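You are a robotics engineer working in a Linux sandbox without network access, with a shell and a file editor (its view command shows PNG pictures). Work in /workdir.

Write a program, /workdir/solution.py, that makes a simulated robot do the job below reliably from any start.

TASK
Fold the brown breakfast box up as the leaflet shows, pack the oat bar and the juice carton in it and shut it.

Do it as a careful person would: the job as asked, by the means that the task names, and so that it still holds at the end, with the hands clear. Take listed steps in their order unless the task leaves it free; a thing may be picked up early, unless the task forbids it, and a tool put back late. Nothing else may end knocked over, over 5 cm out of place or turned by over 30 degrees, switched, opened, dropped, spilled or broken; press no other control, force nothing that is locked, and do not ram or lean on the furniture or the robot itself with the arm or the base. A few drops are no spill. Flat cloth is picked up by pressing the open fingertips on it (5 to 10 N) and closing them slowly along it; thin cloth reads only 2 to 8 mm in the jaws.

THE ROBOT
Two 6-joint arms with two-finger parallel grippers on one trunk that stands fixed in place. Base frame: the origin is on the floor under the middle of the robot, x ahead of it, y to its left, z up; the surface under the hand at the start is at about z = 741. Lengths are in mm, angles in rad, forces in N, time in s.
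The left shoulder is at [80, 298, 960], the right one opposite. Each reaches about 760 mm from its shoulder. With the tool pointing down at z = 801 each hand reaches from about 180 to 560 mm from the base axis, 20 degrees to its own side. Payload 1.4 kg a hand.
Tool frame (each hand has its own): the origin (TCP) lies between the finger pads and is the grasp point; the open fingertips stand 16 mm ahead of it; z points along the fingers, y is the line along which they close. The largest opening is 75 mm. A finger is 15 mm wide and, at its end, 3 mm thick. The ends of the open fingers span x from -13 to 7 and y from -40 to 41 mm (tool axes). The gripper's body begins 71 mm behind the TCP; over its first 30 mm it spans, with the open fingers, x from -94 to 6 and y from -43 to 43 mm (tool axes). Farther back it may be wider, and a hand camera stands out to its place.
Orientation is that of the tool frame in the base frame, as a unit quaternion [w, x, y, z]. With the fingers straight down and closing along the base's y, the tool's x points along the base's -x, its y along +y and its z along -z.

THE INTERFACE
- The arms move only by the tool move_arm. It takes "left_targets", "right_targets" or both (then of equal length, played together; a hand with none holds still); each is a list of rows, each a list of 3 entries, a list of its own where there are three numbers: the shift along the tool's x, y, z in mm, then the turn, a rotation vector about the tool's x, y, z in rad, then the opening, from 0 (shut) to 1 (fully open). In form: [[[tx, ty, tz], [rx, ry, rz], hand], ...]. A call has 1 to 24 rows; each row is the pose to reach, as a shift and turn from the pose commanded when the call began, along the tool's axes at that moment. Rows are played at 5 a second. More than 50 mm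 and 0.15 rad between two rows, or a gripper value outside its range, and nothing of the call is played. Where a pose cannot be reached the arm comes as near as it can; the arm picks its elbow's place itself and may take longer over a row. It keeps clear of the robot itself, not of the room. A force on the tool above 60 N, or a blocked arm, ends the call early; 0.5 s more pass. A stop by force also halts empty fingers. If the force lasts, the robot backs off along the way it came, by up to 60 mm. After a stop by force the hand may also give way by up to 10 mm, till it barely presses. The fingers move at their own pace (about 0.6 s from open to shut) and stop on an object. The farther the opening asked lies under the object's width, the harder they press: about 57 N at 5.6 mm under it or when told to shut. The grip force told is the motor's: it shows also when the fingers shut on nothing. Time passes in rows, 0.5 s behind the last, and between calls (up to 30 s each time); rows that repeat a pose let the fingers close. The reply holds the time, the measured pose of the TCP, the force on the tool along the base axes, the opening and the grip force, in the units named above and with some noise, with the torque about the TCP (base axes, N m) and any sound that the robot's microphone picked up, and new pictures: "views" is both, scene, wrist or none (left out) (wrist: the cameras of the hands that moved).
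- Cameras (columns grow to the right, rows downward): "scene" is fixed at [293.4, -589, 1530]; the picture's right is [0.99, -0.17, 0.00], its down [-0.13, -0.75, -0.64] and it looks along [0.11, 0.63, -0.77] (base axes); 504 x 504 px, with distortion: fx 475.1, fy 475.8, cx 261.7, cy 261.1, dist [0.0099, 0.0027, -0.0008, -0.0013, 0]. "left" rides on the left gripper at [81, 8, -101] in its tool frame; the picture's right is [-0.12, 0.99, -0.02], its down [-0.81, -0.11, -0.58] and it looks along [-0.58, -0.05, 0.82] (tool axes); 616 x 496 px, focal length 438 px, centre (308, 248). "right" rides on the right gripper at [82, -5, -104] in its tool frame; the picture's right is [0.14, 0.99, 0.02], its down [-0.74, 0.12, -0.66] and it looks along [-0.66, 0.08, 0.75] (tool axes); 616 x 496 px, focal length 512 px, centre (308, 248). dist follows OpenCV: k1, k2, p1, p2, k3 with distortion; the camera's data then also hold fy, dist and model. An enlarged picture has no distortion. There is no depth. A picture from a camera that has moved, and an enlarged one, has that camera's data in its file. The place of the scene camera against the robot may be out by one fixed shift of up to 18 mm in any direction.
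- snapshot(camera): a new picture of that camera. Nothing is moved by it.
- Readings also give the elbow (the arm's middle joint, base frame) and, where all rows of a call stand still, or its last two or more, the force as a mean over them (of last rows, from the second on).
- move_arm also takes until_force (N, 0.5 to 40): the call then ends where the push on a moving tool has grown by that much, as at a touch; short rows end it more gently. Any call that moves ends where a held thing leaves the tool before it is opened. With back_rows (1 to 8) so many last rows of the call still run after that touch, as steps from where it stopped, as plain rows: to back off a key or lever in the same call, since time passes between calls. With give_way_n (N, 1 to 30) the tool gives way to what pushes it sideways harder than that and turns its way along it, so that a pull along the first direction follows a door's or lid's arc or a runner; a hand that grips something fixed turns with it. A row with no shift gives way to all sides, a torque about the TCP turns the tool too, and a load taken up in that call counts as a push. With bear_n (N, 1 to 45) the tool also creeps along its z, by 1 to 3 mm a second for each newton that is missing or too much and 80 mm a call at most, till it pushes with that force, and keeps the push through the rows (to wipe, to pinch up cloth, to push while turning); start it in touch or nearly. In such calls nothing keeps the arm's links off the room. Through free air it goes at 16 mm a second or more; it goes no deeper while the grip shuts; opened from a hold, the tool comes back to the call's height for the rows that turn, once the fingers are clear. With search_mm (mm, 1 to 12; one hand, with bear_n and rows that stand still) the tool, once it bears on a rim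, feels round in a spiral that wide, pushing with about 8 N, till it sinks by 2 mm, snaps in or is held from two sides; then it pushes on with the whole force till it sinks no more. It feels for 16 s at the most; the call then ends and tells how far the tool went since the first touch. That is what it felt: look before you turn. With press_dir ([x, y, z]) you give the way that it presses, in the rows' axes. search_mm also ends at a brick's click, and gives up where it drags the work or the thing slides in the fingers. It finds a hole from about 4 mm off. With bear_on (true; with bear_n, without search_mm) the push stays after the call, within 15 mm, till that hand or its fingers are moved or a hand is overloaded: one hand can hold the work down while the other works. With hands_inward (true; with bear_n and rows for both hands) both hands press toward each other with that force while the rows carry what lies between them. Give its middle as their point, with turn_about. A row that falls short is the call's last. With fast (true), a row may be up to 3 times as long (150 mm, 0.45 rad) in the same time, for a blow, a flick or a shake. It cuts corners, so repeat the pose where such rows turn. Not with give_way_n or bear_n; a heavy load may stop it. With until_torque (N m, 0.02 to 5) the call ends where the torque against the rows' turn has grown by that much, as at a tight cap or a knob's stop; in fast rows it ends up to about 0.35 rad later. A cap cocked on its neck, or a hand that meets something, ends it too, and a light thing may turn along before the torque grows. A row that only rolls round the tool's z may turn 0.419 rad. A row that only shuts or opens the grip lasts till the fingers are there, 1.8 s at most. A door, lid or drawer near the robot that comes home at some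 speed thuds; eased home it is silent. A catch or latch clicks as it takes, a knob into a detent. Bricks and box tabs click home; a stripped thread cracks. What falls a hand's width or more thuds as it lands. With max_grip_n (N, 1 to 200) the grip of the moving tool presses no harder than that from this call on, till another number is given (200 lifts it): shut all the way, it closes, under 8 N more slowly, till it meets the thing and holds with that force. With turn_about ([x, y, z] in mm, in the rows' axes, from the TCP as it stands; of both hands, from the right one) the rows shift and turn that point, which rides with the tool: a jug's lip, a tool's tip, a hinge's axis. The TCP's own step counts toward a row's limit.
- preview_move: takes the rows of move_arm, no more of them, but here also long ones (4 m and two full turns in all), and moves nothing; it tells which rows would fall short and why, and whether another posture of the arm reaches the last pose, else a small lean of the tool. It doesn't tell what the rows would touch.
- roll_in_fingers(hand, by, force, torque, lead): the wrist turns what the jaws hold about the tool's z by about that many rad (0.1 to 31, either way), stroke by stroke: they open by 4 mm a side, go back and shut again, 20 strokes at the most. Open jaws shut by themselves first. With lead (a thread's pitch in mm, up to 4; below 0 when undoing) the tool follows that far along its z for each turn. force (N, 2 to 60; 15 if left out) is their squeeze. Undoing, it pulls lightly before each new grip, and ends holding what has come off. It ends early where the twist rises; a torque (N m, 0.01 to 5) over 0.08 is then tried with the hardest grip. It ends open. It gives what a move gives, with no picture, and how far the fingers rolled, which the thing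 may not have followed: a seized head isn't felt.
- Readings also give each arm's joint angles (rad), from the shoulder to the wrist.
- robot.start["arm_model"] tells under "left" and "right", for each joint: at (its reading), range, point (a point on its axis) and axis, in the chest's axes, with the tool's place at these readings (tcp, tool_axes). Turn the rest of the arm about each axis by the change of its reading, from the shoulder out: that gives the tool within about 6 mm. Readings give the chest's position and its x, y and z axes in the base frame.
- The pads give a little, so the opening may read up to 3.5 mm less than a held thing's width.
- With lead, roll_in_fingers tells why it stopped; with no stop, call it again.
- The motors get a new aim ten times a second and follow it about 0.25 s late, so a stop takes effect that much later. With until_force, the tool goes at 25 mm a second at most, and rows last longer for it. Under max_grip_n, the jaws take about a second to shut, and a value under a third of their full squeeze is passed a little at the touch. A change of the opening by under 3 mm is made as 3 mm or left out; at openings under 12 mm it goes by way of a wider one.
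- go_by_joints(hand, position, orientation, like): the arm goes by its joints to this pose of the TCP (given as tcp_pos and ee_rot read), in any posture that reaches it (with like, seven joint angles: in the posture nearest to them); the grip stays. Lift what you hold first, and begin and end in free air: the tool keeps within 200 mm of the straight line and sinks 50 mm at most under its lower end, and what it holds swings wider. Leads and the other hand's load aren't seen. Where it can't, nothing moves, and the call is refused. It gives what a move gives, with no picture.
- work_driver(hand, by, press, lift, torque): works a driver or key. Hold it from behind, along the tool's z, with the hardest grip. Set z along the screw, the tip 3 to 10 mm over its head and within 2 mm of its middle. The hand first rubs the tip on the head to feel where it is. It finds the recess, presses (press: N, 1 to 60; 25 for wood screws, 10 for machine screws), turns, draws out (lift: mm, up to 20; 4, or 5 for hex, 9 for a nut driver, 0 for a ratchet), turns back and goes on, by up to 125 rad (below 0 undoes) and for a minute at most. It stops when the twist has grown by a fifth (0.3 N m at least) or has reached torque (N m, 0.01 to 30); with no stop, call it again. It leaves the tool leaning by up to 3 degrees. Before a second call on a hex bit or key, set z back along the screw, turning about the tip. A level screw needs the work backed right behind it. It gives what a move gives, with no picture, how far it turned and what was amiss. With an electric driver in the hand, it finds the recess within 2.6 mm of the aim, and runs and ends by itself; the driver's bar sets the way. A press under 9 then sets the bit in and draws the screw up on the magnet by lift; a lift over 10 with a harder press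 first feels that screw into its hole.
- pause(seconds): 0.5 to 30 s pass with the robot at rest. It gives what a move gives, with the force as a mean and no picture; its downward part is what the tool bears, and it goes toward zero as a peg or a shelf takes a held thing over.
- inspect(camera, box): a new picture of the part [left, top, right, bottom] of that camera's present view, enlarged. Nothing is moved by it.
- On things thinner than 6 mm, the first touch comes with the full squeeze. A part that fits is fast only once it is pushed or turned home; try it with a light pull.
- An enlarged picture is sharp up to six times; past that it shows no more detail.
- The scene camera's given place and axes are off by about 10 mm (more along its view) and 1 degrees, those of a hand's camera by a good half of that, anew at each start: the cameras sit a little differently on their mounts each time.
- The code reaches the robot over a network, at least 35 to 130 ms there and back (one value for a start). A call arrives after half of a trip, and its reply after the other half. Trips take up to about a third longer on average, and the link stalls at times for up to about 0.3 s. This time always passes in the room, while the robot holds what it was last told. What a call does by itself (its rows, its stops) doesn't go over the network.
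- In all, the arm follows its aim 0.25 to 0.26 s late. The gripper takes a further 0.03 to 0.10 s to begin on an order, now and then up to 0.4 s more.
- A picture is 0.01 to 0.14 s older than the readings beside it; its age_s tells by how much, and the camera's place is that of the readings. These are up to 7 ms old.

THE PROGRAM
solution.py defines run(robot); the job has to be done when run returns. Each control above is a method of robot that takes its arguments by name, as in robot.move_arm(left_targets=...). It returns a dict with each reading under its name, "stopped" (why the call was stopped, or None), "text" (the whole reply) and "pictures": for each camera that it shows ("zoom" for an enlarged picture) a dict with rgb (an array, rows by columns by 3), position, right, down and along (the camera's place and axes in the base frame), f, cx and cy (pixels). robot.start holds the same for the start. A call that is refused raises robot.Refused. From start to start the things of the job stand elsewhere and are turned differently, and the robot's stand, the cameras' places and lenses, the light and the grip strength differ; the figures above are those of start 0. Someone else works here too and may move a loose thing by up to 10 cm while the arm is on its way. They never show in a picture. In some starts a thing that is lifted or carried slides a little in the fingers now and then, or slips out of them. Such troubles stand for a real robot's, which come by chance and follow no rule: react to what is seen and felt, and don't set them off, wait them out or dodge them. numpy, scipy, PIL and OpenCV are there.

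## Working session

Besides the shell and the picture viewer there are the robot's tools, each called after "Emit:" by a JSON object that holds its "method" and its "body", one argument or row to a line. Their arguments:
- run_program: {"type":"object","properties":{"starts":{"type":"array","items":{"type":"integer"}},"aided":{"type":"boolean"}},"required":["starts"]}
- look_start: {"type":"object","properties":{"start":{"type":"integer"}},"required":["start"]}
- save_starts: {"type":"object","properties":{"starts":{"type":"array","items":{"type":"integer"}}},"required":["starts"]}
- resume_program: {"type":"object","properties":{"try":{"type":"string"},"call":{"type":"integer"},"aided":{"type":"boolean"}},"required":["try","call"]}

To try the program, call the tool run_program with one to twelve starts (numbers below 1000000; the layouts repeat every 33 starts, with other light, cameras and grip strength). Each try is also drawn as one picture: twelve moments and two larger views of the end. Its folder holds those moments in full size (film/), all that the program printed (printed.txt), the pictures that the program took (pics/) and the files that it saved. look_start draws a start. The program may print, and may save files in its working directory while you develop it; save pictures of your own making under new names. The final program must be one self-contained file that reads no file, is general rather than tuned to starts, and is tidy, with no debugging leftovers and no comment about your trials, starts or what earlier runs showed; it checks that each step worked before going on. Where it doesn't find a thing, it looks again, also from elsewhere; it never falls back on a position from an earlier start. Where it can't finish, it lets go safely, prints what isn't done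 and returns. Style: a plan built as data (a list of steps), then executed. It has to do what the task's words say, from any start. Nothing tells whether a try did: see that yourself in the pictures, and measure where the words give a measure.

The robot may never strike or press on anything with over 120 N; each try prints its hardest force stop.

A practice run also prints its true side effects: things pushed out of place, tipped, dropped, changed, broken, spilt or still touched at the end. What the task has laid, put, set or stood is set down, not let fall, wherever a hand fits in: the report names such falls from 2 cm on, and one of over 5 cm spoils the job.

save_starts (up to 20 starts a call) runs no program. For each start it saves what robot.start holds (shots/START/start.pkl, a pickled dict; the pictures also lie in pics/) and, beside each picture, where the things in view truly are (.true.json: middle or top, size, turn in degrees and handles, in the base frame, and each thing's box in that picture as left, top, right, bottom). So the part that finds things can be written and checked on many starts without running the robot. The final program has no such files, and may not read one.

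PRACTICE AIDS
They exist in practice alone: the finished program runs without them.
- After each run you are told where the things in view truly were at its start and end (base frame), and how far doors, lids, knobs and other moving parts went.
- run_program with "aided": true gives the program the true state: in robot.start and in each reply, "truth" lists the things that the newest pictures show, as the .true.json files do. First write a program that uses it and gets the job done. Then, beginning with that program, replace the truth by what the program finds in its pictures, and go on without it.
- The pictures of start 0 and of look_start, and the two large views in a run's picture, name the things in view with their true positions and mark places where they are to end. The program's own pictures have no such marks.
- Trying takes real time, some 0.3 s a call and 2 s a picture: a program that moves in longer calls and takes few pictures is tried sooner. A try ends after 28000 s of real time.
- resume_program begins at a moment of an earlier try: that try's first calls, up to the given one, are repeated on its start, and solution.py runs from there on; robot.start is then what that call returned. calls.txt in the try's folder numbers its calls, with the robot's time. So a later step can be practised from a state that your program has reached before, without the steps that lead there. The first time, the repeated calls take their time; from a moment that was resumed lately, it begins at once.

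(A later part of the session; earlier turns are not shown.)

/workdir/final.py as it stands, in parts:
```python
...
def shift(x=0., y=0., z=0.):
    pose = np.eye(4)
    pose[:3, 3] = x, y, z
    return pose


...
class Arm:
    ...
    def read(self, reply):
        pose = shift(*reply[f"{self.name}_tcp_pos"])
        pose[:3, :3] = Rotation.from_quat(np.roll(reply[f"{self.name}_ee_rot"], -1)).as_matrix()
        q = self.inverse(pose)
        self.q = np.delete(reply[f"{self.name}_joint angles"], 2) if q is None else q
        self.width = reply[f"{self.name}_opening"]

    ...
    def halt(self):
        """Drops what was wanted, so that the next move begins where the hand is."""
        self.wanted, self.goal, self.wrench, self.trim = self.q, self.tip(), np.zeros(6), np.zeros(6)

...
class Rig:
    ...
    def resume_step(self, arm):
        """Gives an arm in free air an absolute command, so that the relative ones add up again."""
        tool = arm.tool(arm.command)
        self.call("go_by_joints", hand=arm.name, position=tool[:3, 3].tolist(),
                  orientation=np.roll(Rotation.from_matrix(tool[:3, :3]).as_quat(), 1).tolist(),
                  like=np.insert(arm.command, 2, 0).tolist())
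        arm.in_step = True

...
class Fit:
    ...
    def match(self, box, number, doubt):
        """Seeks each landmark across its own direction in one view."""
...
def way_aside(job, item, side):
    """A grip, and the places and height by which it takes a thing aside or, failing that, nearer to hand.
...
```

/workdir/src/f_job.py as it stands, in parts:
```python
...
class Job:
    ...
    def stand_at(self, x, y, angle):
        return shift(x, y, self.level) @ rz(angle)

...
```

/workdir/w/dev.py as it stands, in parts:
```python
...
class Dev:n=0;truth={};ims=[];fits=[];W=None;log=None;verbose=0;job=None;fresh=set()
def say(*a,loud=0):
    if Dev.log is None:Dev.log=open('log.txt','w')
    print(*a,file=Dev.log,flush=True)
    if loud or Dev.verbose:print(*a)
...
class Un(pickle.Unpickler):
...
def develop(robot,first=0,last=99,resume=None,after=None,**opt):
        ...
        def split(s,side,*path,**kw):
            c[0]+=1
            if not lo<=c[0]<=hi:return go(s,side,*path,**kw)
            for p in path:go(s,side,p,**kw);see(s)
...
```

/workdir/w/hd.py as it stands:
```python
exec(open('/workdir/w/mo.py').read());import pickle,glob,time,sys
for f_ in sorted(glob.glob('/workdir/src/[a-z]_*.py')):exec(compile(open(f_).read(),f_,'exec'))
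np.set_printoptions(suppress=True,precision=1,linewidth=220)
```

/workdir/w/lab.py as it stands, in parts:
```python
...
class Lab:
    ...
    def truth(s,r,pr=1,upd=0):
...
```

View /workdir/w/m.png

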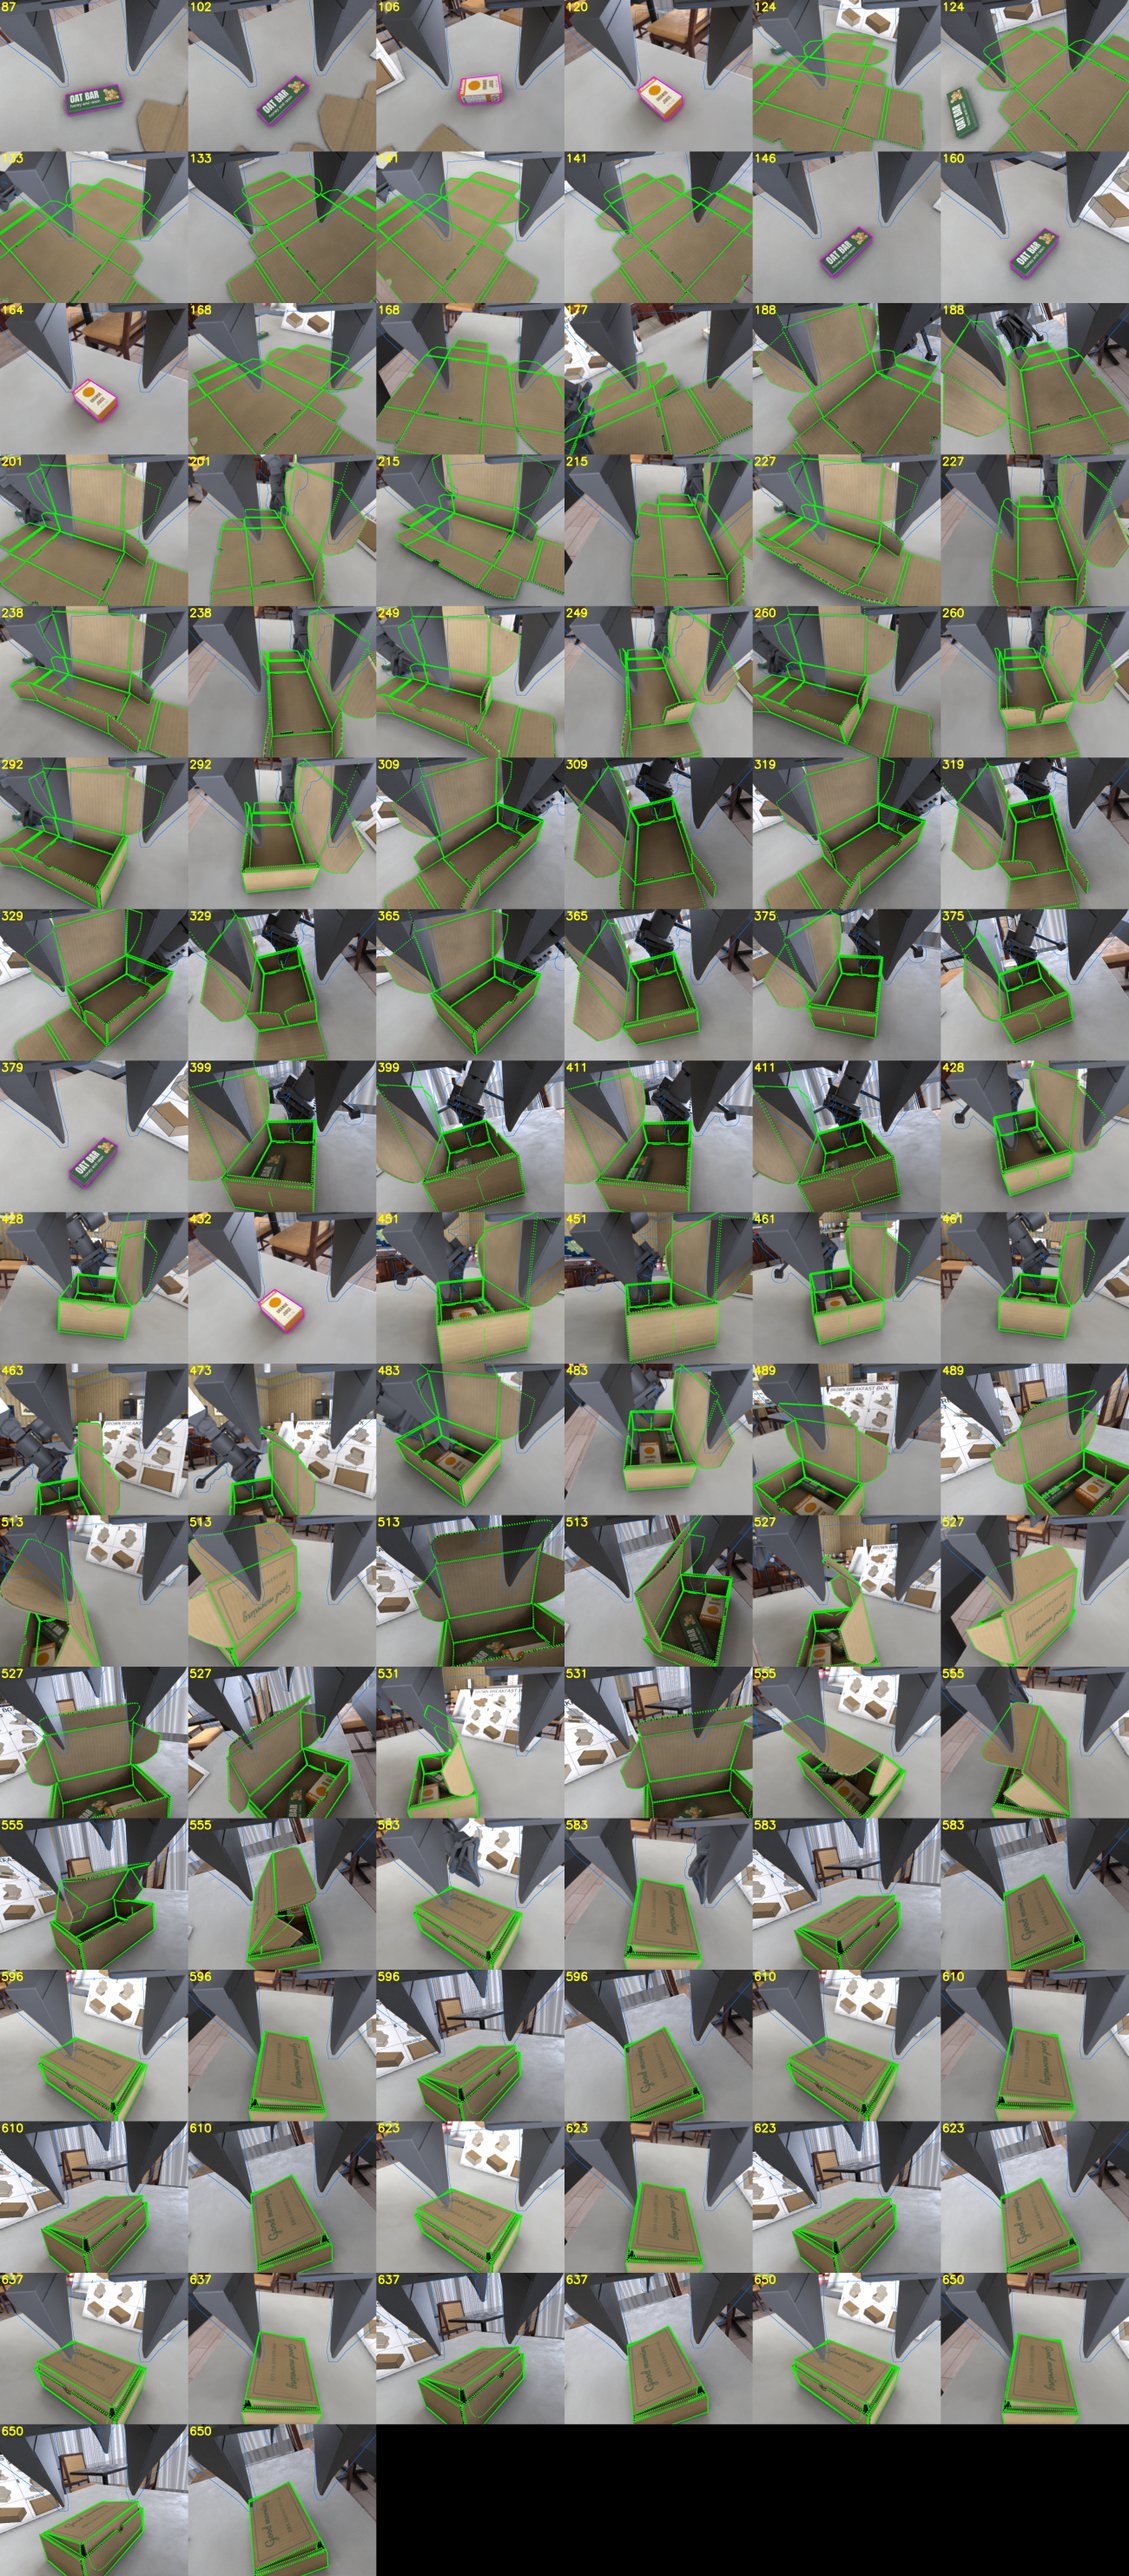

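```bash
cd /workdir && cat > solution.py <<'EOF'
exec(open('/workdir/w/dev.py').read())
TRIES=1
OPEN=0
def b(job):
    def tell(r):
        t=Dev.truth.get('juice carton',{});say(Dev.n,r['time_s'],r['right_opening'],r['right_grip_force'],r['right_tcp_pos'],'crack' in r['text'],(r['stopped'] or '')[:20],t.get('centre'),t.get('tilt'),loud=1)
    r=Dev.robot.start;tell(r)
    for a in job.arms.values():a.read(r);a.command=a.q;a.halt();a.in_step=False
    arm=job.arms[1];arm.opening=OPEN;item=job.items['juice carton'];item.pose=job.stand_at(347.1,-412.8,89);item.size=np.array([85.6,49.8,31])
    grip,places,lift=way_aside(job,item,1)
    c=Rig.call
    def call(s,control,**k):
        if control=='move_arm':k['views']='wrist'
        r=c(s,control,**k)
        if 'right_opening' in r:tell(r)
        return r
    Rig.call=call
    carried=[At(place@shift(z=lift)@grip,force=(0,0,1.3)) for place in places]
    with suppress(Trouble):job.go(1,carried[0],*carried,frame=BASE,speed=80)
    for i in range(3):job.rig.call('pause',seconds=.5)
def run(robot):develop(robot,first=2,last=2,resume=('118_start37',100),before=b)
EOF
```

```text
(no output)
```

Emit:
{"method": "resume_program", "body": {
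  "try": "118_start37",
  "call": 115,
  "aided": true
}}

```text
start 37: the program ran to its end; ended at 280 s after 4 calls; force stops 0; side effects: togo juice is still touched; picture: runs/120_start37/film.png
truly, at the start (base frame, mm): brown breakfast box middle [322.0, -91.0, 738.0], turned -95.0 degrees; oat bar middle [503.0, 266.0, 745.0], turned 84.0 degrees; brown breakfast box inside top [326.0, -91.0, 739.0], turned -95.0 degrees; juice carton middle [341.0, -416.0, 752.0], turned -1.0 degrees; brown breakfast box right outer wall middle [311.0, -234.0, 738.0], turned to 0.0 degrees (shut 90.0, open 0.0); brown breakfast box right wall top middle [308.0, -271.0, 738.0], turned to 0.0 degrees (shut 90.0, open 0.0); brown breakfast box right back ear middle [411.0, -234.0, 738.0], turned to 0.0 degrees (shut 90.0, open 0.0); brown breakfast box right inner wall middle [305.0, -309.0, 738.0], turned to 0.0 degrees (shut 90.0, open 0.0); brown breakfast box right front ear middle [212.0, -218.0, 738.0], turned to -0.0 degrees (shut 90.0, open 0.0); brown breakfast box back wall middle [423.0, -99.0, 738.0], turned to -0.0 degrees (shut 90.0, open 0.0); brown breakfast box front wall middle [221.0, -83.0, 738.0], turned to 0.0 degrees (shut 90.0, open 0.0); brown breakfast box right lid wing middle [513.0, -230.0, 738.0], turned to 0.0 degrees (shut 90.0, open 0.0); brown breakfast box lid middle [522.0, -107.0, 738.0], turned to -0.0 degrees (shut 90.0, open 0.0); brown breakfast box left outer wall middle [333.0, 51.0, 738.0], turned to 0.0 degrees (shut 90.0, open 0.0); brown breakfast box left back ear middle [432.0, 36.0, 738.0], turned to 0.0 degrees (shut 90.0, open 0.0); brown breakfast box left front ear middle [233.0, 51.0, 738.0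], turned to -0.0 degrees (shut 90.0, open 0.0)
truly, at the end (base frame, mm): brown breakfast box middle [322.0, -91.0, 738.0], turned -95.0 degrees; oat bar middle [573.0, 331.0, 745.0], turned -176.0 degrees; brown breakfast box inside top [326.0, -91.0, 739.0], turned -95.0 degrees; juice carton middle [587.0, -333.0, 781.0], turned 87.0 degrees; brown breakfast box right lid wing middle [513.0, -230.0, 738.0], turned to 0.0 degrees (shut 90.0, open 0.0); brown breakfast box right back ear middle [411.0, -234.0, 738.0], turned to 0.0 degrees (shut 90.0, open 0.0); brown breakfast box tuck flap middle [617.0, -115.0, 738.0], turned to -0.0 degrees (shut 90.0, open 0.0); brown breakfast box lid middle [522.0, -107.0, 738.0], turned to -0.0 degrees (shut 90.0, open 0.0); brown breakfast box right inner wall middle [305.0, -309.0, 738.0], turned to 0.0 degrees (shut 90.0, open 0.0); brown breakfast box right wall top middle [308.0, -271.0, 738.0], turned to 0.0 degrees (shut 90.0, open 0.0); brown breakfast box back wall middle [423.0, -99.0, 738.0], turned to -0.0 degrees (shut 90.0, open 0.0); brown breakfast box left back ear middle [432.0, 36.0, 738.0], turned to 0.0 degrees (shut 90.0, open 0.0); brown breakfast box right outer wall middle [311.0, -234.0, 738.0], turned to 0.0 degrees (shut 90.0, open 0.0); brown breakfast box left lid wing middle [532.0, 16.0, 738.0], turned to 0.0 degrees (shut 90.0, open 0.0); leaflet middle [784.0, 5.0, 869.0], turned -90.0 degrees; brown breakfast box right front ear middle [212.0, -218.0, 738.0], turned to -0.0 degrees (shut 90.0, open 0.0)
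truly, parts that move: brown breakfast box right outer wall turns from 90 (shut) to 0 (open) degrees: 0 at the start, 0 to 0 on the way, 0 at the end; brown breakfast box right wall top turns from 90 (shut) to 0 (open) degrees: 0 at the start, 0 to 0 on the way, 0 at the end; brown breakfast box right back ear turns from 90 (shut) to 0 (open) degrees: 0 at the start, 0 to 0 on the way, 0 at the end; brown breakfast box right inner wall turns from 90 (shut) to 0 (open) degrees: 0 at the start, 0 to 0 on the way, 0 at the end; brown breakfast box right front ear turns from 90 (shut) to 0 (open) degrees: -0 at the start, -0 to -0 on the way, -0 at the end; brown breakfast box back wall turns from 90 (shut) to 0 (open) degrees: -0 at the start, -0 to -0 on the way, -0 at the end; brown breakfast box front wall turns from 90 (shut) to 0 (open) degrees: 0 at the start, 0 to 0 on the way, 0 at the end; brown breakfast box right lid wing turns from 90 (shut) to 0 (open) degrees: 0 at the start, 0 to 0 on the way, 0 at the end
100 269.7 49.5 6.5 [340.2, -413.2, 759.2] False  None None
101 276.1 49.5 6.9 [588.3, -331.6, 788.2] False  [591.0, -334.0, 782.0] 3
102 277.3 49.5 6.0 [584.5, -331.2, 787.1] False  [587.0, -333.0, 781.0] 2
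103 278.4 49.5 6.3 [584.5, -331.2, 787.1] False  [587.0, -333.0, 781.0] 2
104 279.6 49.5 6.8 [584.5, -331.2, 787.1] False  [587.0, -333.0, 781.0] 2
done 13s
```

```bash
cd /workdir && python - <<'EOF'
s=open('solution.py').read()
s=s.replace("""    with suppress(Trouble):job.go(1,carried[0],*carried,frame=BASE,speed=80)
""","""    job.rig.resume_step(arm)
    with suppress(Trouble):
        for i in range(8):
            job.go(1,carried[0],*carried,frame=BASE,speed=80);job.go(1,places[-1]@grip,frame=BASE,speed=30);carried=carried[::-1];places=places[::-1]
""").replace("range(3):job.rig","range(1):job.rig")
open('solution.py','w').write(s)
EOF
```

```text
(no output)
```

Emit:
{"method": "resume_program", "body": {
  "try": "118_start37",
  "call": 115,
  "aided": true
}}

```text
start 37: the program ran to its end; ended at 325 s after 18 calls; force stops 0; side effects: togo juice is still touched; picture: runs/121_start37/film.png
truly, at the start (base frame, mm): brown breakfast box middle [322.0, -91.0, 738.0], turned -95.0 degrees; oat bar middle [503.0, 266.0, 745.0], turned 84.0 degrees; brown breakfast box inside top [326.0, -91.0, 739.0], turned -95.0 degrees; juice carton middle [341.0, -416.0, 752.0], turned -1.0 degrees; brown breakfast box right outer wall middle [311.0, -234.0, 738.0], turned to 0.0 degrees (shut 90.0, open 0.0); brown breakfast box right wall top middle [308.0, -271.0, 738.0], turned to 0.0 degrees (shut 90.0, open 0.0); brown breakfast box right back ear middle [411.0, -234.0, 738.0], turned to 0.0 degrees (shut 90.0, open 0.0); brown breakfast box right inner wall middle [305.0, -309.0, 738.0], turned to 0.0 degrees (shut 90.0, open 0.0); brown breakfast box right front ear middle [212.0, -218.0, 738.0], turned to -0.0 degrees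 (shut 90.0, open 0.0); brown breakfast box back wall middle [423.0, -99.0, 738.0], turned to -0.0 degrees (shut 90.0, open 0.0); brown breakfast box front wall middle [221.0, -83.0, 738.0], turned to 0.0 degrees (shut 90.0, open 0.0); brown breakfast box right lid wing middle [513.0, -230.0, 738.0], turned to 0.0 degrees (shut 90.0, open 0.0); brown breakfast box lid middle [522.0, -107.0, 738.0], turned to -0.0 degrees (shut 90.0, open 0.0); brown breakfast box left outer wall middle [333.0, 51.0, 738.0], turned to 0.0 degrees (shut 90.0, open 0.0); brown breakfast box left back ear middle [432.0, 36.0, 738.0], turned to 0.0 degrees (shut 90.0, open 0.0); brown breakfast box left front ear middle [233.0, 51.0, 738.0], turned to -0.0 degrees (shut 90.0, open 0.0)
truly, at the end (base frame, mm): brown breakfast box middle [322.0, -91.0, 738.0], turned -95.0 degrees; oat bar middle [573.0, 331.0, 745.0], turned -176.0 degrees; juice carton middle [339.0, -418.0, 752.0], turned -1.0 degrees; brown breakfast box right inner wall middle [305.0, -309.0, 738.0], turned to 0.0 degrees (shut 90.0, open 0.0); brown breakfast box right wall top middle [308.0, -271.0, 738.0], turned to 0.0 degrees (shut 90.0, open 0.0); brown breakfast box right outer wall middle [311.0, -234.0, 738.0], turned to 0.0 degrees (shut 90.0, open 0.0); brown breakfast box right front ear middle [212.0, -218.0, 738.0], turned to -0.0 degrees (shut 90.0, open 0.0); brown breakfast box right lid wing middle [513.0, -230.0, 738.0], turned to 0.0 degrees (shut 90.0, open 0.0); brown breakfast box left back ear middle [432.0, 36.0, 738.0], turned to 0.0 degrees (shut 90.0, open 0.0); brown breakfast box left lid wing middle [532.0, 16.0, 738.0], turned to 0.0 degrees (shut 90.0, open 0.0); brown breakfast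 box left outer wall middle [333.0, 51.0, 738.0], turned to 0.0 degrees (shut 90.0, open 0.0); brown breakfast box back wall middle [423.0, -99.0, 738.0], turned to -0.0 degrees (shut 90.0, open 0.0); brown breakfast box front wall middle [221.0, -83.0, 738.0], turned to 0.0 degrees (shut 90.0, open 0.0); brown breakfast box lid middle [522.0, -107.0, 738.0], turned to -0.0 degrees (shut 90.0, open 0.0); brown breakfast box left front ear middle [233.0, 51.0, 738.0], turned to -0.0 degrees (shut 90.0, open 0.0); leaflet middle [784.0, 5.0, 869.0], turned -90.0 degrees
truly, parts that move: brown breakfast box right outer wall turns from 90 (shut) to 0 (open) degrees: 0 at the start, 0 to 0 on the way, 0 at the end; brown breakfast box right wall top turns from 90 (shut) to 0 (open) degrees: 0 at the start, 0 to 0 on the way, 0 at the end; brown breakfast box right back ear turns from 90 (shut) to 0 (open) degrees: 0 at the start, 0 to 0 on the way, 0 at the end; brown breakfast box right inner wall turns from 90 (shut) to 0 (open) degrees: 0 at the start, 0 to 0 on the way, 0 at the end; brown breakfast box right front ear turns from 90 (shut) to 0 (open) degrees: -0 at the start, -0 to -0 on the way, -0 at the end; brown breakfast box back wall turns from 90 (shut) to 0 (open) degrees: -0 at the start, -0 to -0 on the way, -0 at the end; brown breakfast box front wall turns from 90 (shut) to 0 (open) degrees: 0 at the start, 0 to 0 on the way, 0 at the end; brown breakfast box right lid wing turns from 90 (shut) to 0 (open) degrees: 0 at the start, 0 to 0 on the way, 0 at the end
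100 269.7 49.5 6.5 [340.2, -413.2, 759.2] False  None None
101 271.8 49.5 6.9 [339.5, -414.0, 758.7] False  [342.0, -416.0, 752.0] 0
102 277.0 49.5 6.3 [583.5, -336.5, 772.5] False  [586.0, -339.0, 766.0] 1
103 278.2 49.5 6.0 [575.1, -335.5, 758.1] False  [577.0, -338.0, 752.0] 0
104 283.7 49.5 5.9 [337.5, -415.4, 770.7] False  [339.0, -416.0, 761.0] 3
105 284.7 49.5 6.1 [336.9, -417.3, 760.9] False  [339.0, -418.0, 752.0] 0
106 290.0 49.5 6.4 [582.2, -335.5, 772.5] False  [585.0, -338.0, 764.0] 1
107 291.1 49.5 6.5 [576.0, -334.8, 760.5] False  [578.0, -337.0, 752.0] 0
108 296.6 49.5 6.2 [338.4, -416.9, 770.8] False  [341.0, -417.0, 762.0] 1
109 297.8 49.5 6.4 [336.8, -416.7, 760.2] False  [340.0, -417.0, 752.0] 0
110 303.1 49.5 6.7 [580.6, -336.4, 771.2] False  [583.0, -339.0, 763.0] 1
111 304.1 49.5 6.7 [576.1, -336.3, 759.7] False  [578.0, -338.0, 752.0] 0
112 309.6 49.5 6.2 [337.4, -416.7, 770.2] False  [339.0, -417.0, 762.0] 0
113 310.6 49.3 6.3 [336.5, -416.9, 759.6] False  [339.0, -417.0, 752.0] 0
114 315.9 49.5 6.3 [580.6, -335.4, 770.7] False  [583.0, -338.0, 763.0] 1
115 317.0 49.5 6.8 [576.6, -335.5, 759.3] False  [579.0, -338.0, 752.0] 0
116 322.4 49.5 6.5 [336.0, -416.9, 768.6] False  [338.0, -417.0, 760.0] 1
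117 323.5 49.5 6.5 [336.1, -417.7, 759.4] False  [339.0, -418.0, 752.0] 0
118 324.7 49.5 6.4 [336.1, -417.7, 759.4] False  [339.0, -418.0, 752.0] 0
done 76s
```

```bash
cd /workdir && cat > w/t15.py <<'EOF'
import re,glob,sys
N=0
for f in sorted(glob.glob('/workdir/runs/*/log.txt')):
    T=re.sub(r'\[ +','[',re.sub(' +',' ',open(f).read()));S=re.split(r'(?:^|\n)== \d+: ',T);o=[]
    for s in S:
        m=re.match(r'(\d+) (put|lay|pack) the (\w+)',s)
        if not m:continue
        L=[l for l in s.split('\n')[1:] if re.match(r'\d+ [lr] | !!',l)]
        P=[(re.match(r'(\d+) . \[(.*?)\] e\[(.*?)\] f\[(.*?)\] w(\S+)',l),l) for l in L]
        for i,(p,l) in enumerate(P):
            if not p:
                if 'click' not in l:o.append(f'{m[1]}{m[3][0]}:'+l[4:60])
            elif i>1 and i+1<len(P) and P[i-1][0] and P[i+1][0] and 33<float(p[5])<57 and float(P[i+1][0][5])>float(p[5])+7 and abs(float(P[i-1][0][5])-float(p[5]))<1 and int(p[2].split()[2]) not in range(780,1000):
                N+=1;ez=float(p[3].split()[2])
                if ez>4.5:o.append(f'{m[1]}{m[3][0]}: {p[1]} ez {ez}')
    if o:print(f.split('/')[3],o)
print(N)
EOF
python w/t15.py | cut -c1-260; cat runs/113*/printed.txt | head -8
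```

```text
069_start1 ['2j:110 ["right hand out of reach, approached as far as the ', '2j:111 ["right hand out of reach, approached as far as the ', '2j:112 ["right hand out of reach, approached as far as the ', "2j:125 ['right hand out of reach, approached as far as the
069_start6 ["2j:113 ['stopped in row 2 (right hand): the held thing left"]
070_start6 ['2j: 114 ez 5.1']
078_start6 ['18j: 336 ez 10.9']
085_start0 ["2j:115 ['heard: crack'] "]
085_start1 ["2j:121 ['heard: crack'] "]
085_start3 ["2j:113 ['heard: crack'] "]
087_start1 ['2j: 115 ez 7.5']
101_start10 ['1o: 93 ez 5.2']
101_start2 ["16o:344 ['stopped in row 8 (left hand): the held thing left "]
108_start10 ['1o: 93 ez 4.8']
110_start12 ["2j:111 ['heard: crack']"]
110_start18 ['1o: 93 ez 5.0']
118_start37 ["2j:116 ['heard: crack']", '2j: 117 ez 14.4']
118_start41 ["4o:154 ['stopped in row 7 (left hand): the held thing left "]
118_start43 ['1o: 93 ez 6.2']
118_start51 ['1o: 96 ez 5.5']
211
41.6 14.7
103 40.3 6.9 [267.0, 439.0, 773.0] 0 151.0 False
105 40.3 7.0 [308.0, 426.0, 772.0] 0 144.0 False
107 40.3 6.3 [347.0, 414.0, 772.0] 0 137.0 False
109 40.3 7.6 [388.0, 401.0, 771.0] 1 130.0 False
111 40.3 6.8 [427.0, 390.0, 766.0] 2 123.0 False
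113 40.3 6.6 [468.0, 373.0, 765.0] 2 115.0 False
115 40.3 6.5 [509.0, 363.0, 765.0] 2 108.0 False
```

```bash
cd /workdir && for r in 110_start12 118_start12 085_start0 085_start3; do RUN=$r w/lg '== .*: 2 ' '== .*: 3 ' | cut -c1-125 | head -9; done; cat runs/112*/printed.txt | head -12 | cut -c1-120; grep -h ' i .*juice' runs/118*/log.txt | grep -o 'true size \[[0-9.]*' | uniq | cut -c12- | tr '\n' ' '
```

```text
110_start12
== 100: 2 put the juice carton aside
 i 104 juice carton 1.4 [254.6 444.4] 64 [76.7 44.6 30.1] ERR [-0.5 -0.4 0.5] -0 true size [45.0, 77.0, 29.0]
107 l [2 0 8] e[-4.2 3.1 -1.5] f[0.4 -0.4 0.2] w69.1
110 l [-346 -128 8] e[-0.2 -1.3 -0. ] f[0.3 0.1 0.7] w41.6
 !! 111 ['heard: crack']
112 l [587 335 766] e[5.3 0.1 2.8] f[-1.4 -0. 3.2] w40.3
113 l [587 335 754] e[-3.8 -0.8 -0.5] f[0.3 0.1 0.4] w40.3
114 l [-227 201 8] e[0.5 -5.1 -3.9] f[-0. 0. 1.9] w74.9
118_start12
== 107: 2 put the juice carton aside
 i 111 juice carton 1.4 [254.7 444.6] 64 [76.6 44.6 30. ] ERR [-0.5 -0.4 0.5] -0 true size [45.0, 77.0, 29.0]
114 l [2 0 8] e[-4.9 2. 0.1] f[0.6 -0.1 -0.8] w69.1
117 l [-346 -128 8] e[0.1 0.5 2.6] f[-0.5 0.4 -3.4] w42.2
119 l [587 335 766] e[4.8 -1.9 0.6] f[-1. 0.3 2.4] w42.2
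120 l [587 335 754] e[-1.8 -2.4 2.2] f[0.1 0.3 0.6] w42.2
121 l [-227 200 8] e[2.8 -3.5 -3.2] f[-0.4 -0.2 1.8] w74.9
122 l [574 334 802] e[2.7 -2.2 1.6] f[0.2 0.4 -1.7] w74.9
085_start0
== 101: 2 put the juice carton aside
 i 106 juice carton 1.4 [359.1 347.5] -6 [79.4 46.2 30.2] ERR [-1.9 -2. -0.4] -1 true size [48.0, 82.0, 30.0]
109 l [2 0 8] e[-2.2 -1.5 -0.4] f[-0. 0.2 0.4] w70.0
112 l [-110 -256 8] e[2.7 -2.5 -1. ] f[-0.2 0.2 0.1] w46.2
113 l [587 335 763] e[3.7 -0.4 -1.7] f[-1.1 0. 2.8] w46.2
114 l [587 335 751] e[-5.5 -1.1 -2.5] f[0.1 0.1 1.4] w46.2
 !! 115 ['heard: crack'] 
115 l [574 334 800] e[1. -0.7 1.8] f[-0.5 0.1 0.8] w74.5
085_start3
== 100: 2 put the juice carton aside
 i 104 juice carton 0.7 [578.5 -192.3] 125 [82.4 48. 31. ] ERR [1.4 1.3 -1. ] 0 true size [49.0, 83.0, 32.0]
107 r [-2 0 8] e[1.2 2.2 -1.3] f[-0.2 -0.3 -0.1] w72.0
110 r [108 368 8] e[0. 1.1 -1.7] f[-0.3 0. -1.8] w47.5
111 r [587 -335 763] e[-2.3 -2.3 0.7] f[0.3 0.3 1.4] w47.5
112 r [587 -335 751] e[-4.9 -1.8 -1.7] f[0.2 0.3 1.6] w47.5
 !! 113 ['heard: crack'] 
113 r [574 -334 800] e[2.3 -2. -0.1] f[-0.5 0.3 0.8] w75.0
done 130s
45.0 48.0 50.0 49.0 51.0 52.0 45.0 46.0 50.0 45.0 52.0 
```

```bash
cd /workdir && cat > solution.py <<'EOF'
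def run(robot):
    def g(o,n=8,z=0,**k):
        r=robot.move_arm(left_targets=[[[0,0,z],[0,0,0],o/75]]*n,**k);print(o,k,z,'->',r['left_opening'],r['left_grip_force'],'crack' in r['text'],r['stopped']);return r['left_opening']
    g(0,4,max_grip_n=3);g(0,4);w=g(0,4)
    w=g(0,4,max_grip_n=6)
    g(round(w-2,1),4);g(round(w-2,1),4,z=-12);g(round(w-2,1),4,z=12);g(60)
    w=g(0,12,max_grip_n=4);g(round(w-2,1),4,max_grip_n=6);g(60)
    g(0,12,max_grip_n=5);g(60)
    g(0,12,max_grip_n=6);g(68)
    g(0,12,max_grip_n=6)
EOF
```

```text
(no output)
```

Emit:
{"method": "resume_program", "body": {
  "try": "118_start12",
  "call": 116
}}

```text
start 12: the program ran to its end; ended at 304 s after 16 calls; force stops 0; side effects: togo juice broken; togo juice is still touched; picture: runs/122_start12/film.png
truly, at the start (base frame, mm): brown breakfast box middle [393.0, 104.0, 743.0], turned -89.0 degrees; oat bar middle [391.0, -240.0, 751.0], turned -13.0 degrees; brown breakfast box inside top [397.0, 104.0, 745.0], turned -89.0 degrees; juice carton middle [257.0, 445.0, 756.0], turned 154.0 degrees; brown breakfast box right front ear middle [297.0, -33.0, 743.0], turned to -0.0 degrees (shut 90.0, open 0.0); brown breakfast box right outer wall middle [396.0, -39.0, 743.0], turned to 0.0 degrees (shut 90.0, open 0.0); brown breakfast box front wall middle [293.0, 102.0, 743.0], turned to 0.0 degrees (shut 90.0, open 0.0); brown breakfast box right wall top middle [397.0, -77.0, 743.0], turned to 0.0 degrees (shut 90.0, open 0.0); brown breakfast box left wall top middle [390.0, 284.0, 743.0], turned to 0.0 degrees (shut 90.0, open 0.0); brown breakfast box right inner wall middle [398.0, -114.0, 743.0], turned to 0.0 degrees (shut 90.0, open 0.0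); brown breakfast box left inner wall middle [389.0, 322.0, 743.0], turned to 0.0 degrees (shut 90.0, open 0.0); brown breakfast box left outer wall middle [390.0, 247.0, 743.0], turned to 0.0 degrees (shut 90.0, open 0.0); brown breakfast box left front ear middle [291.0, 236.0, 743.0], turned to -0.0 degrees (shut 90.0, open 0.0); brown breakfast box left back ear middle [490.0, 241.0, 743.0], turned to 0.0 degrees (shut 90.0, open 0.0); brown breakfast box right back ear middle [496.0, -29.0, 743.0], turned to 0.0 degrees (shut 90.0, open 0.0); brown breakfast box back wall middle [495.0, 106.0, 743.0], turned to -0.0 degrees (shut 90.0, open 0.0)
truly, at the end (base frame, mm): brown breakfast box middle [393.0, 104.0, 743.0], turned -89.0 degrees; oat bar middle [583.0, -334.0, 751.0], turned -4.0 degrees; brown breakfast box inside top [397.0, 104.0, 745.0], turned -89.0 degrees; juice carton middle [257.0, 441.0, 756.0], turned 152.0 degrees; brown breakfast box left inner wall middle [389.0, 322.0, 743.0], turned to 0.0 degrees (shut 90.0, open 0.0); brown breakfast box left wall top middle [390.0, 284.0, 743.0], turned to 0.0 degrees (shut 90.0, open 0.0); brown breakfast box left front ear middle [291.0, 236.0, 743.0], turned to -0.0 degrees (shut 90.0, open 0.0); brown breakfast box left outer wall middle [390.0, 247.0, 743.0], turned to 0.0 degrees (shut 90.0, open 0.0); brown breakfast box right inner wall middle [398.0, -114.0, 743.0], turned to 0.0 degrees (shut 90.0, open 0.0); brown breakfast box left back ear middle [490.0, 241.0, 743.0], turned to 0.0 degrees (shut 90.0, open 0.0); brown breakfast box right back ear middle [496.0, -29.0, 743.0], turned to 0.0 degrees (shut 90.0, open 0.0); brown breakfast box right outer wall middle [396.0, -39.0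, 743.0], turned to 0.0 degrees (shut 90.0, open 0.0); brown breakfast box right lid wing middle [597.0, -15.0, 743.0], turned to 0.0 degrees (shut 90.0, open 0.0); brown breakfast box front wall middle [293.0, 102.0, 743.0], turned to 0.0 degrees (shut 90.0, open 0.0); brown breakfast box right front ear middle [297.0, -33.0, 743.0], turned to -0.0 degrees (shut 90.0, open 0.0); brown breakfast box left lid wing middle [592.0, 231.0, 743.0], turned to 0.0 degrees (shut 90.0, open 0.0)
truly, parts that move: brown breakfast box right front ear turns from 90 (shut) to 0 (open) degrees: -0 at the start, -0 to -0 on the way, -0 at the end; brown breakfast box right outer wall turns from 90 (shut) to 0 (open) degrees: 0 at the start, 0 to 0 on the way, 0 at the end; brown breakfast box front wall turns from 90 (shut) to 0 (open) degrees: 0 at the start, 0 to 0 on the way, 0 at the end; brown breakfast box right wall top turns from 90 (shut) to 0 (open) degrees: 0 at the start, 0 to 0 on the way, 0 at the end; brown breakfast box left wall top turns from 90 (shut) to 0 (open) degrees: 0 at the start, 0 to 0 on the way, 0 at the end; brown breakfast box right inner wall turns from 90 (shut) to 0 (open) degrees: 0 at the start, 0 to 0 on the way, 0 at the end; brown breakfast box left inner wall turns from 90 (shut) to 0 (open) degrees: 0 at the start, 0 to 0 on the way, 0 at the end; brown breakfast box left outer wall turns from 90 (shut) to 0 (open) degrees: 0 at the start, 0 to 0 on the way, 0 at the end
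0 {'max_grip_n': 3} 0 -> 44.5 1.8 False None
0 {} 0 -> 44.5 2.5 False None
0 {} 0 -> 44.5 1.9 False None
0 {'max_grip_n': 6} 0 -> 40.3 7.1 True None
38.3 {} 0 -> 40.3 6.7 False None
38.3 {} -12 -> 40.3 6.4 False None
38.3 {} 12 -> 40.3 6.9 False None
60 {} 0 -> 60.5 0.2 False None
0 {'max_grip_n': 4} 0 -> 40.6 6.4 False None
38.6 {'max_grip_n': 6} 0 -> 40.6 6.3 False None
60 {} 0 -> 60.5 0.0 False None
0 {'max_grip_n': 5} 0 -> 40.0 7.5 False None
60 {} 0 -> 60.2 0.0 False None
0 {'max_grip_n': 6} 0 -> 39.7 7.3 False None
68 {} 0 -> 67.8 0.0 False None
0 {'max_grip_n': 6} 0 -> 39.4 7.7 False None
```

```bash
cd /workdir && ls && wc -l src/*.py && cat solution.py && cat src/a_geom.py src/b_box.py
```

```text
bak
dry.sh
final.py
log.txt
pics
runs
shots
solution.py
src
start0
w
   123 src/a_geom.py
    94 src/b_box.py
   358 src/c_arm.py
   360 src/d_see.py
   102 src/e_items.py
   154 src/f_job.py
   275 src/g_prepare.py
   153 src/h_walls.py
   157 src/i_sides.py
    82 src/j_pack.py
   169 src/k_lid.py
    61 src/z_plan.py
  2088 total
def run(robot):
    def g(o,n=8,z=0,**k):
        r=robot.move_arm(left_targets=[[[0,0,z],[0,0,0],o/75]]*n,**k);print(o,k,z,'->',r['left_opening'],r['left_grip_force'],'crack' in r['text'],r['stopped']);return r['left_opening']
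    g(0,4,max_grip_n=3);g(0,4);w=g(0,4)
    w=g(0,4,max_grip_n=6)
    g(round(w-2,1),4);g(round(w-2,1),4,z=-12);g(round(w-2,1),4,z=12);g(60)
    w=g(0,12,max_grip_n=4);g(round(w-2,1),4,max_grip_n=6);g(60)
    g(0,12,max_grip_n=5);g(60)
    g(0,12,max_grip_n=6);g(68)
    g(0,12,max_grip_n=6)
"""Folds the breakfast box, packs the oat bar and the juice carton in it and shuts it.

Lengths are in mm, forces in N, joint angles in rad and all other angles in degrees. Poses are
4 x 4 matrices. The box frame has its origin on the table under the middle of the box's floor,
X toward its right wall, Y toward its lid and Z up. `side` is +1 for right and -1 for left.
"""
import copy
import itertools
import re
from collections import namedtuple
from contextlib import suppress

import cv2
import numpy as np
from numpy.linalg import inv, norm
from scipy.optimize import least_squares, nnls
from scipy.spatial.transform import Rotation


class Trouble(Exception):
    """A step cannot be carried out as planned."""


class Slip(Trouble):
    """What was between the fingers has left them."""


# ---------------------------------------------------------------------------------- geometry

def sin(degrees):
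    return np.sin(np.radians(degrees))


def cos(degrees):
    return np.cos(np.radians(degrees))


def wrap(degrees, period=360):
    return (degrees + period / 2) % period - period / 2


def unit(vectors):
    return vectors / (norm(vectors, axis=-1, keepdims=True) + 1e-12)


def shift(x=0., y=0., z=0.):
    pose = np.eye(4)
    pose[:3, 3] = x, y, z
    return pose


def spin(axis, radians):
    """Turns about the x, y or z axis (0, 1, 2), one for each angle given."""
    pose = np.empty(np.shape(radians) + (4, 4))
    pose[...] = np.eye(4)
    i, j = (axis + 1) % 3, (axis + 2) % 3
    pose[..., i, i] = pose[..., j, j] = np.cos(radians)
    pose[..., j, i] = np.sin(radians)
    pose[..., i, j] = -pose[..., j, i]
    return pose


def rx(degrees):
    return spin(0, np.radians(degrees))


def ry(degrees):
    return spin(1, np.radians(degrees))


def rz(degrees):
    return spin(2, np.radians(degrees))


def turn(vector):
    pose = np.eye(4)
    pose[:3, :3] = cv2.Rodrigues(np.array(vector, float))[0]
    return pose


def about(point, rotation):
    return shift(*point) @ rotation @ inv(shift(*point))


def rotvec(pose):
    return Rotation.from_matrix(pose[:3, :3]).as_rotvec()


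def heading(pose):
    return np.degrees(np.arctan2(pose[1, 0], pose[0, 0]))


def apply(pose, points):
    return np.asarray(points, float) @ pose[:3, :3].T + pose[:3, 3]


def blend(start, end, share):
    pose = start @ turn(share * rotvec(inv(start) @ end))
    pose[:3, 3] += share * (end[:3, 3] - start[:3, 3])
    return pose


def apart(first, second):
    """The distance (mm) and the turn (degrees) between two poses."""
    return norm(first[:3, 3] - second[:3, 3]), np.degrees(norm(rotvec(inv(first) @ second)))


X, Y, Z = np.eye(3)
BASE = np.eye(4)
DOWN = np.diag([-1., 1, -1, 1])


def aim(camera_side, lean_toward=0, lean=0):
    """A hand pointing down with its camera toward one bearing, its wrist leaning toward another."""
    return rz(lean_toward) @ ry(lean) @ rz(camera_side + 180 - lean_toward) @ DOWN


def mirrored(side, pose):
    """A right hand's pose in the box frame, or for the left side its mirror image."""
    return np.diag([side, 1, 1, 1]) @ pose @ np.diag([1, side, 1, 1])


Block = namedtuple("Block", "pose half")


# ----------------------------------------------------------------------------------- the box

THICK = 3.
NAMES = {1: "right", -1: "left"}
Panel = namedtuple("Panel", "parent outward hinge outline")


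def rectangle(x0, x1, y0, y1):
    return np.array([(x0, y0), (x1, y0), (x1, y1), (x0, y1)], float)


def die_cut():
    """The panels of the flat blank, each after the one that it hangs on."""
    def symmetric(half):
        return half + [(-x, y) for x, y in half[::-1]]

    front = symmetric([(105, -66.5), (105, -135.3), (10.8, -135.3), (9.4, -130), (4.5, -125.2)])
    flap = symmetric([(92.3, 265.3), (92.3, 306), (90.8, 314), (86, 322), (78.5, 326.7), (69.5, 328.4)])
    ear = np.array([(105, 70), (163, 70), (167, 73.8), (167, 117.5), (142, 130.6), (105, 133.2)])
    inner = [(184.1, 63.3), (250.3, 60.6), (250.3, 48.6), (253.3, 46), (253.3, 24), (250.3, 21.7)]
    inner = np.array(inner + [(x, -y) for x, y in inner[::-1]])
    wing = np.array([(97, 138.6), (107, 139.8), (116.5, 144.2), (125, 150.5), (137, 163.3),
                     (148.5, 179), (156.8, 194), (156.8, 237.3), (97, 259)])
    rows = [("floor", None, (0, 0), 0, rectangle(-108.3, 108.3, -66.5, 66.5)),
            ("front wall", "floor", (0, -1), 66.5, front),
            ("back wall", "floor", (0, 1), 66.5, rectangle(-105, 105, 66.5, 135.8)),
            ("lid", "back wall", (0, 1), 135.8, rectangle(-97, 97, 135.8, 265.3)),
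            ("flap", "lid", (0, 1), 265.3, flap)]
    for side, name in NAMES.items():
        out, flip = (side, 0), (side, 1)
        rows += [(f"{name} front ear", "front wall", out, 105, ear * (side, -1)),
                 (f"{name} back ear", "back wall", out, 105, ear * flip),
                 (f"{name} outer wall", "floor", out, 108.3, rectangle(108.3, 177.4, -67.8, 67.8) * flip),
                 (f"{name} wall top", f"{name} outer wall", out, 177.4, rectangle(177.4, 184.1, -63.6, 63.6) * flip),
                 (f"{name} inner wall", f"{name} wall top", out, 184.1, inner * flip),
                 (f"{name} wing", "lid", out, 96.8, wing * flip)]
    panels = {}
    for name, parent, outward, hinge, outline in rows:
        outline = np.array(outline, float)
        anticlockwise = cv2.contourArea(outline.astype("f"), True) > 0
        panels[name] = Panel(parent, np.array([*outward, 0.]), hinge, outline if anticlockwise else outline[::-1])
    return panels


PANELS = die_cut()
CREASES = list(PANELS)[1:]


def crease(name):
    """A point on a panel's crease and the axis that it folds about, in the flat blank."""
    outward = PANELS[name].outward
    return outward * PANELS[name].hinge + (0, 0, THICK / 2), np.array([outward[1], -outward[0], 0])


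def folded(angles):
    """For each panel, the pose that takes it from the flat blank to its folded place."""
    poses = {"floor": np.eye(4)}
    for name in CREASES:
        poses[name] = poses[PANELS[name].parent]
        if angles.get(name):
            point, axis = crease(name)
            fold = turn(axis * np.radians(angles[name]))
            fold[:3, 3] = point - fold[:3, :3] @ point
            poses[name] = poses[name] @ fold
    return poses


def swung(name, *angles):
    """The same for one panel, given the angles of the creases from the floor out to it."""
    return folded(dict(zip([other for other in CREASES if hangs_on(name, other)], angles)))[name]


def hangs_on(name, other):
    return name is not None and (name == other or hangs_on(PANELS[name].parent, other))


class Box:
    """Where the box is believed to be, and how far each crease is believed to be folded."""

    def __init__(self, pose, angles=None):
        self.pose = pose
        self.angles = {**dict.fromkeys(CREASES, 0.), **(angles or {})}

    def panels(self):
        return {name: self.pose @ pose for name, pose in folded(self.angles).items()}

    def blocks(self):
        blocks = []
        for name, pose in self.panels().items():
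            low, high = PANELS[name].outline.min(0), PANELS[name].outline.max(0)
            blocks.append(Block(pose @ shift(*(low + high) / 2, THICK / 2), np.r_[(high - low) / 2, THICK / 2]))
        return blocks
```

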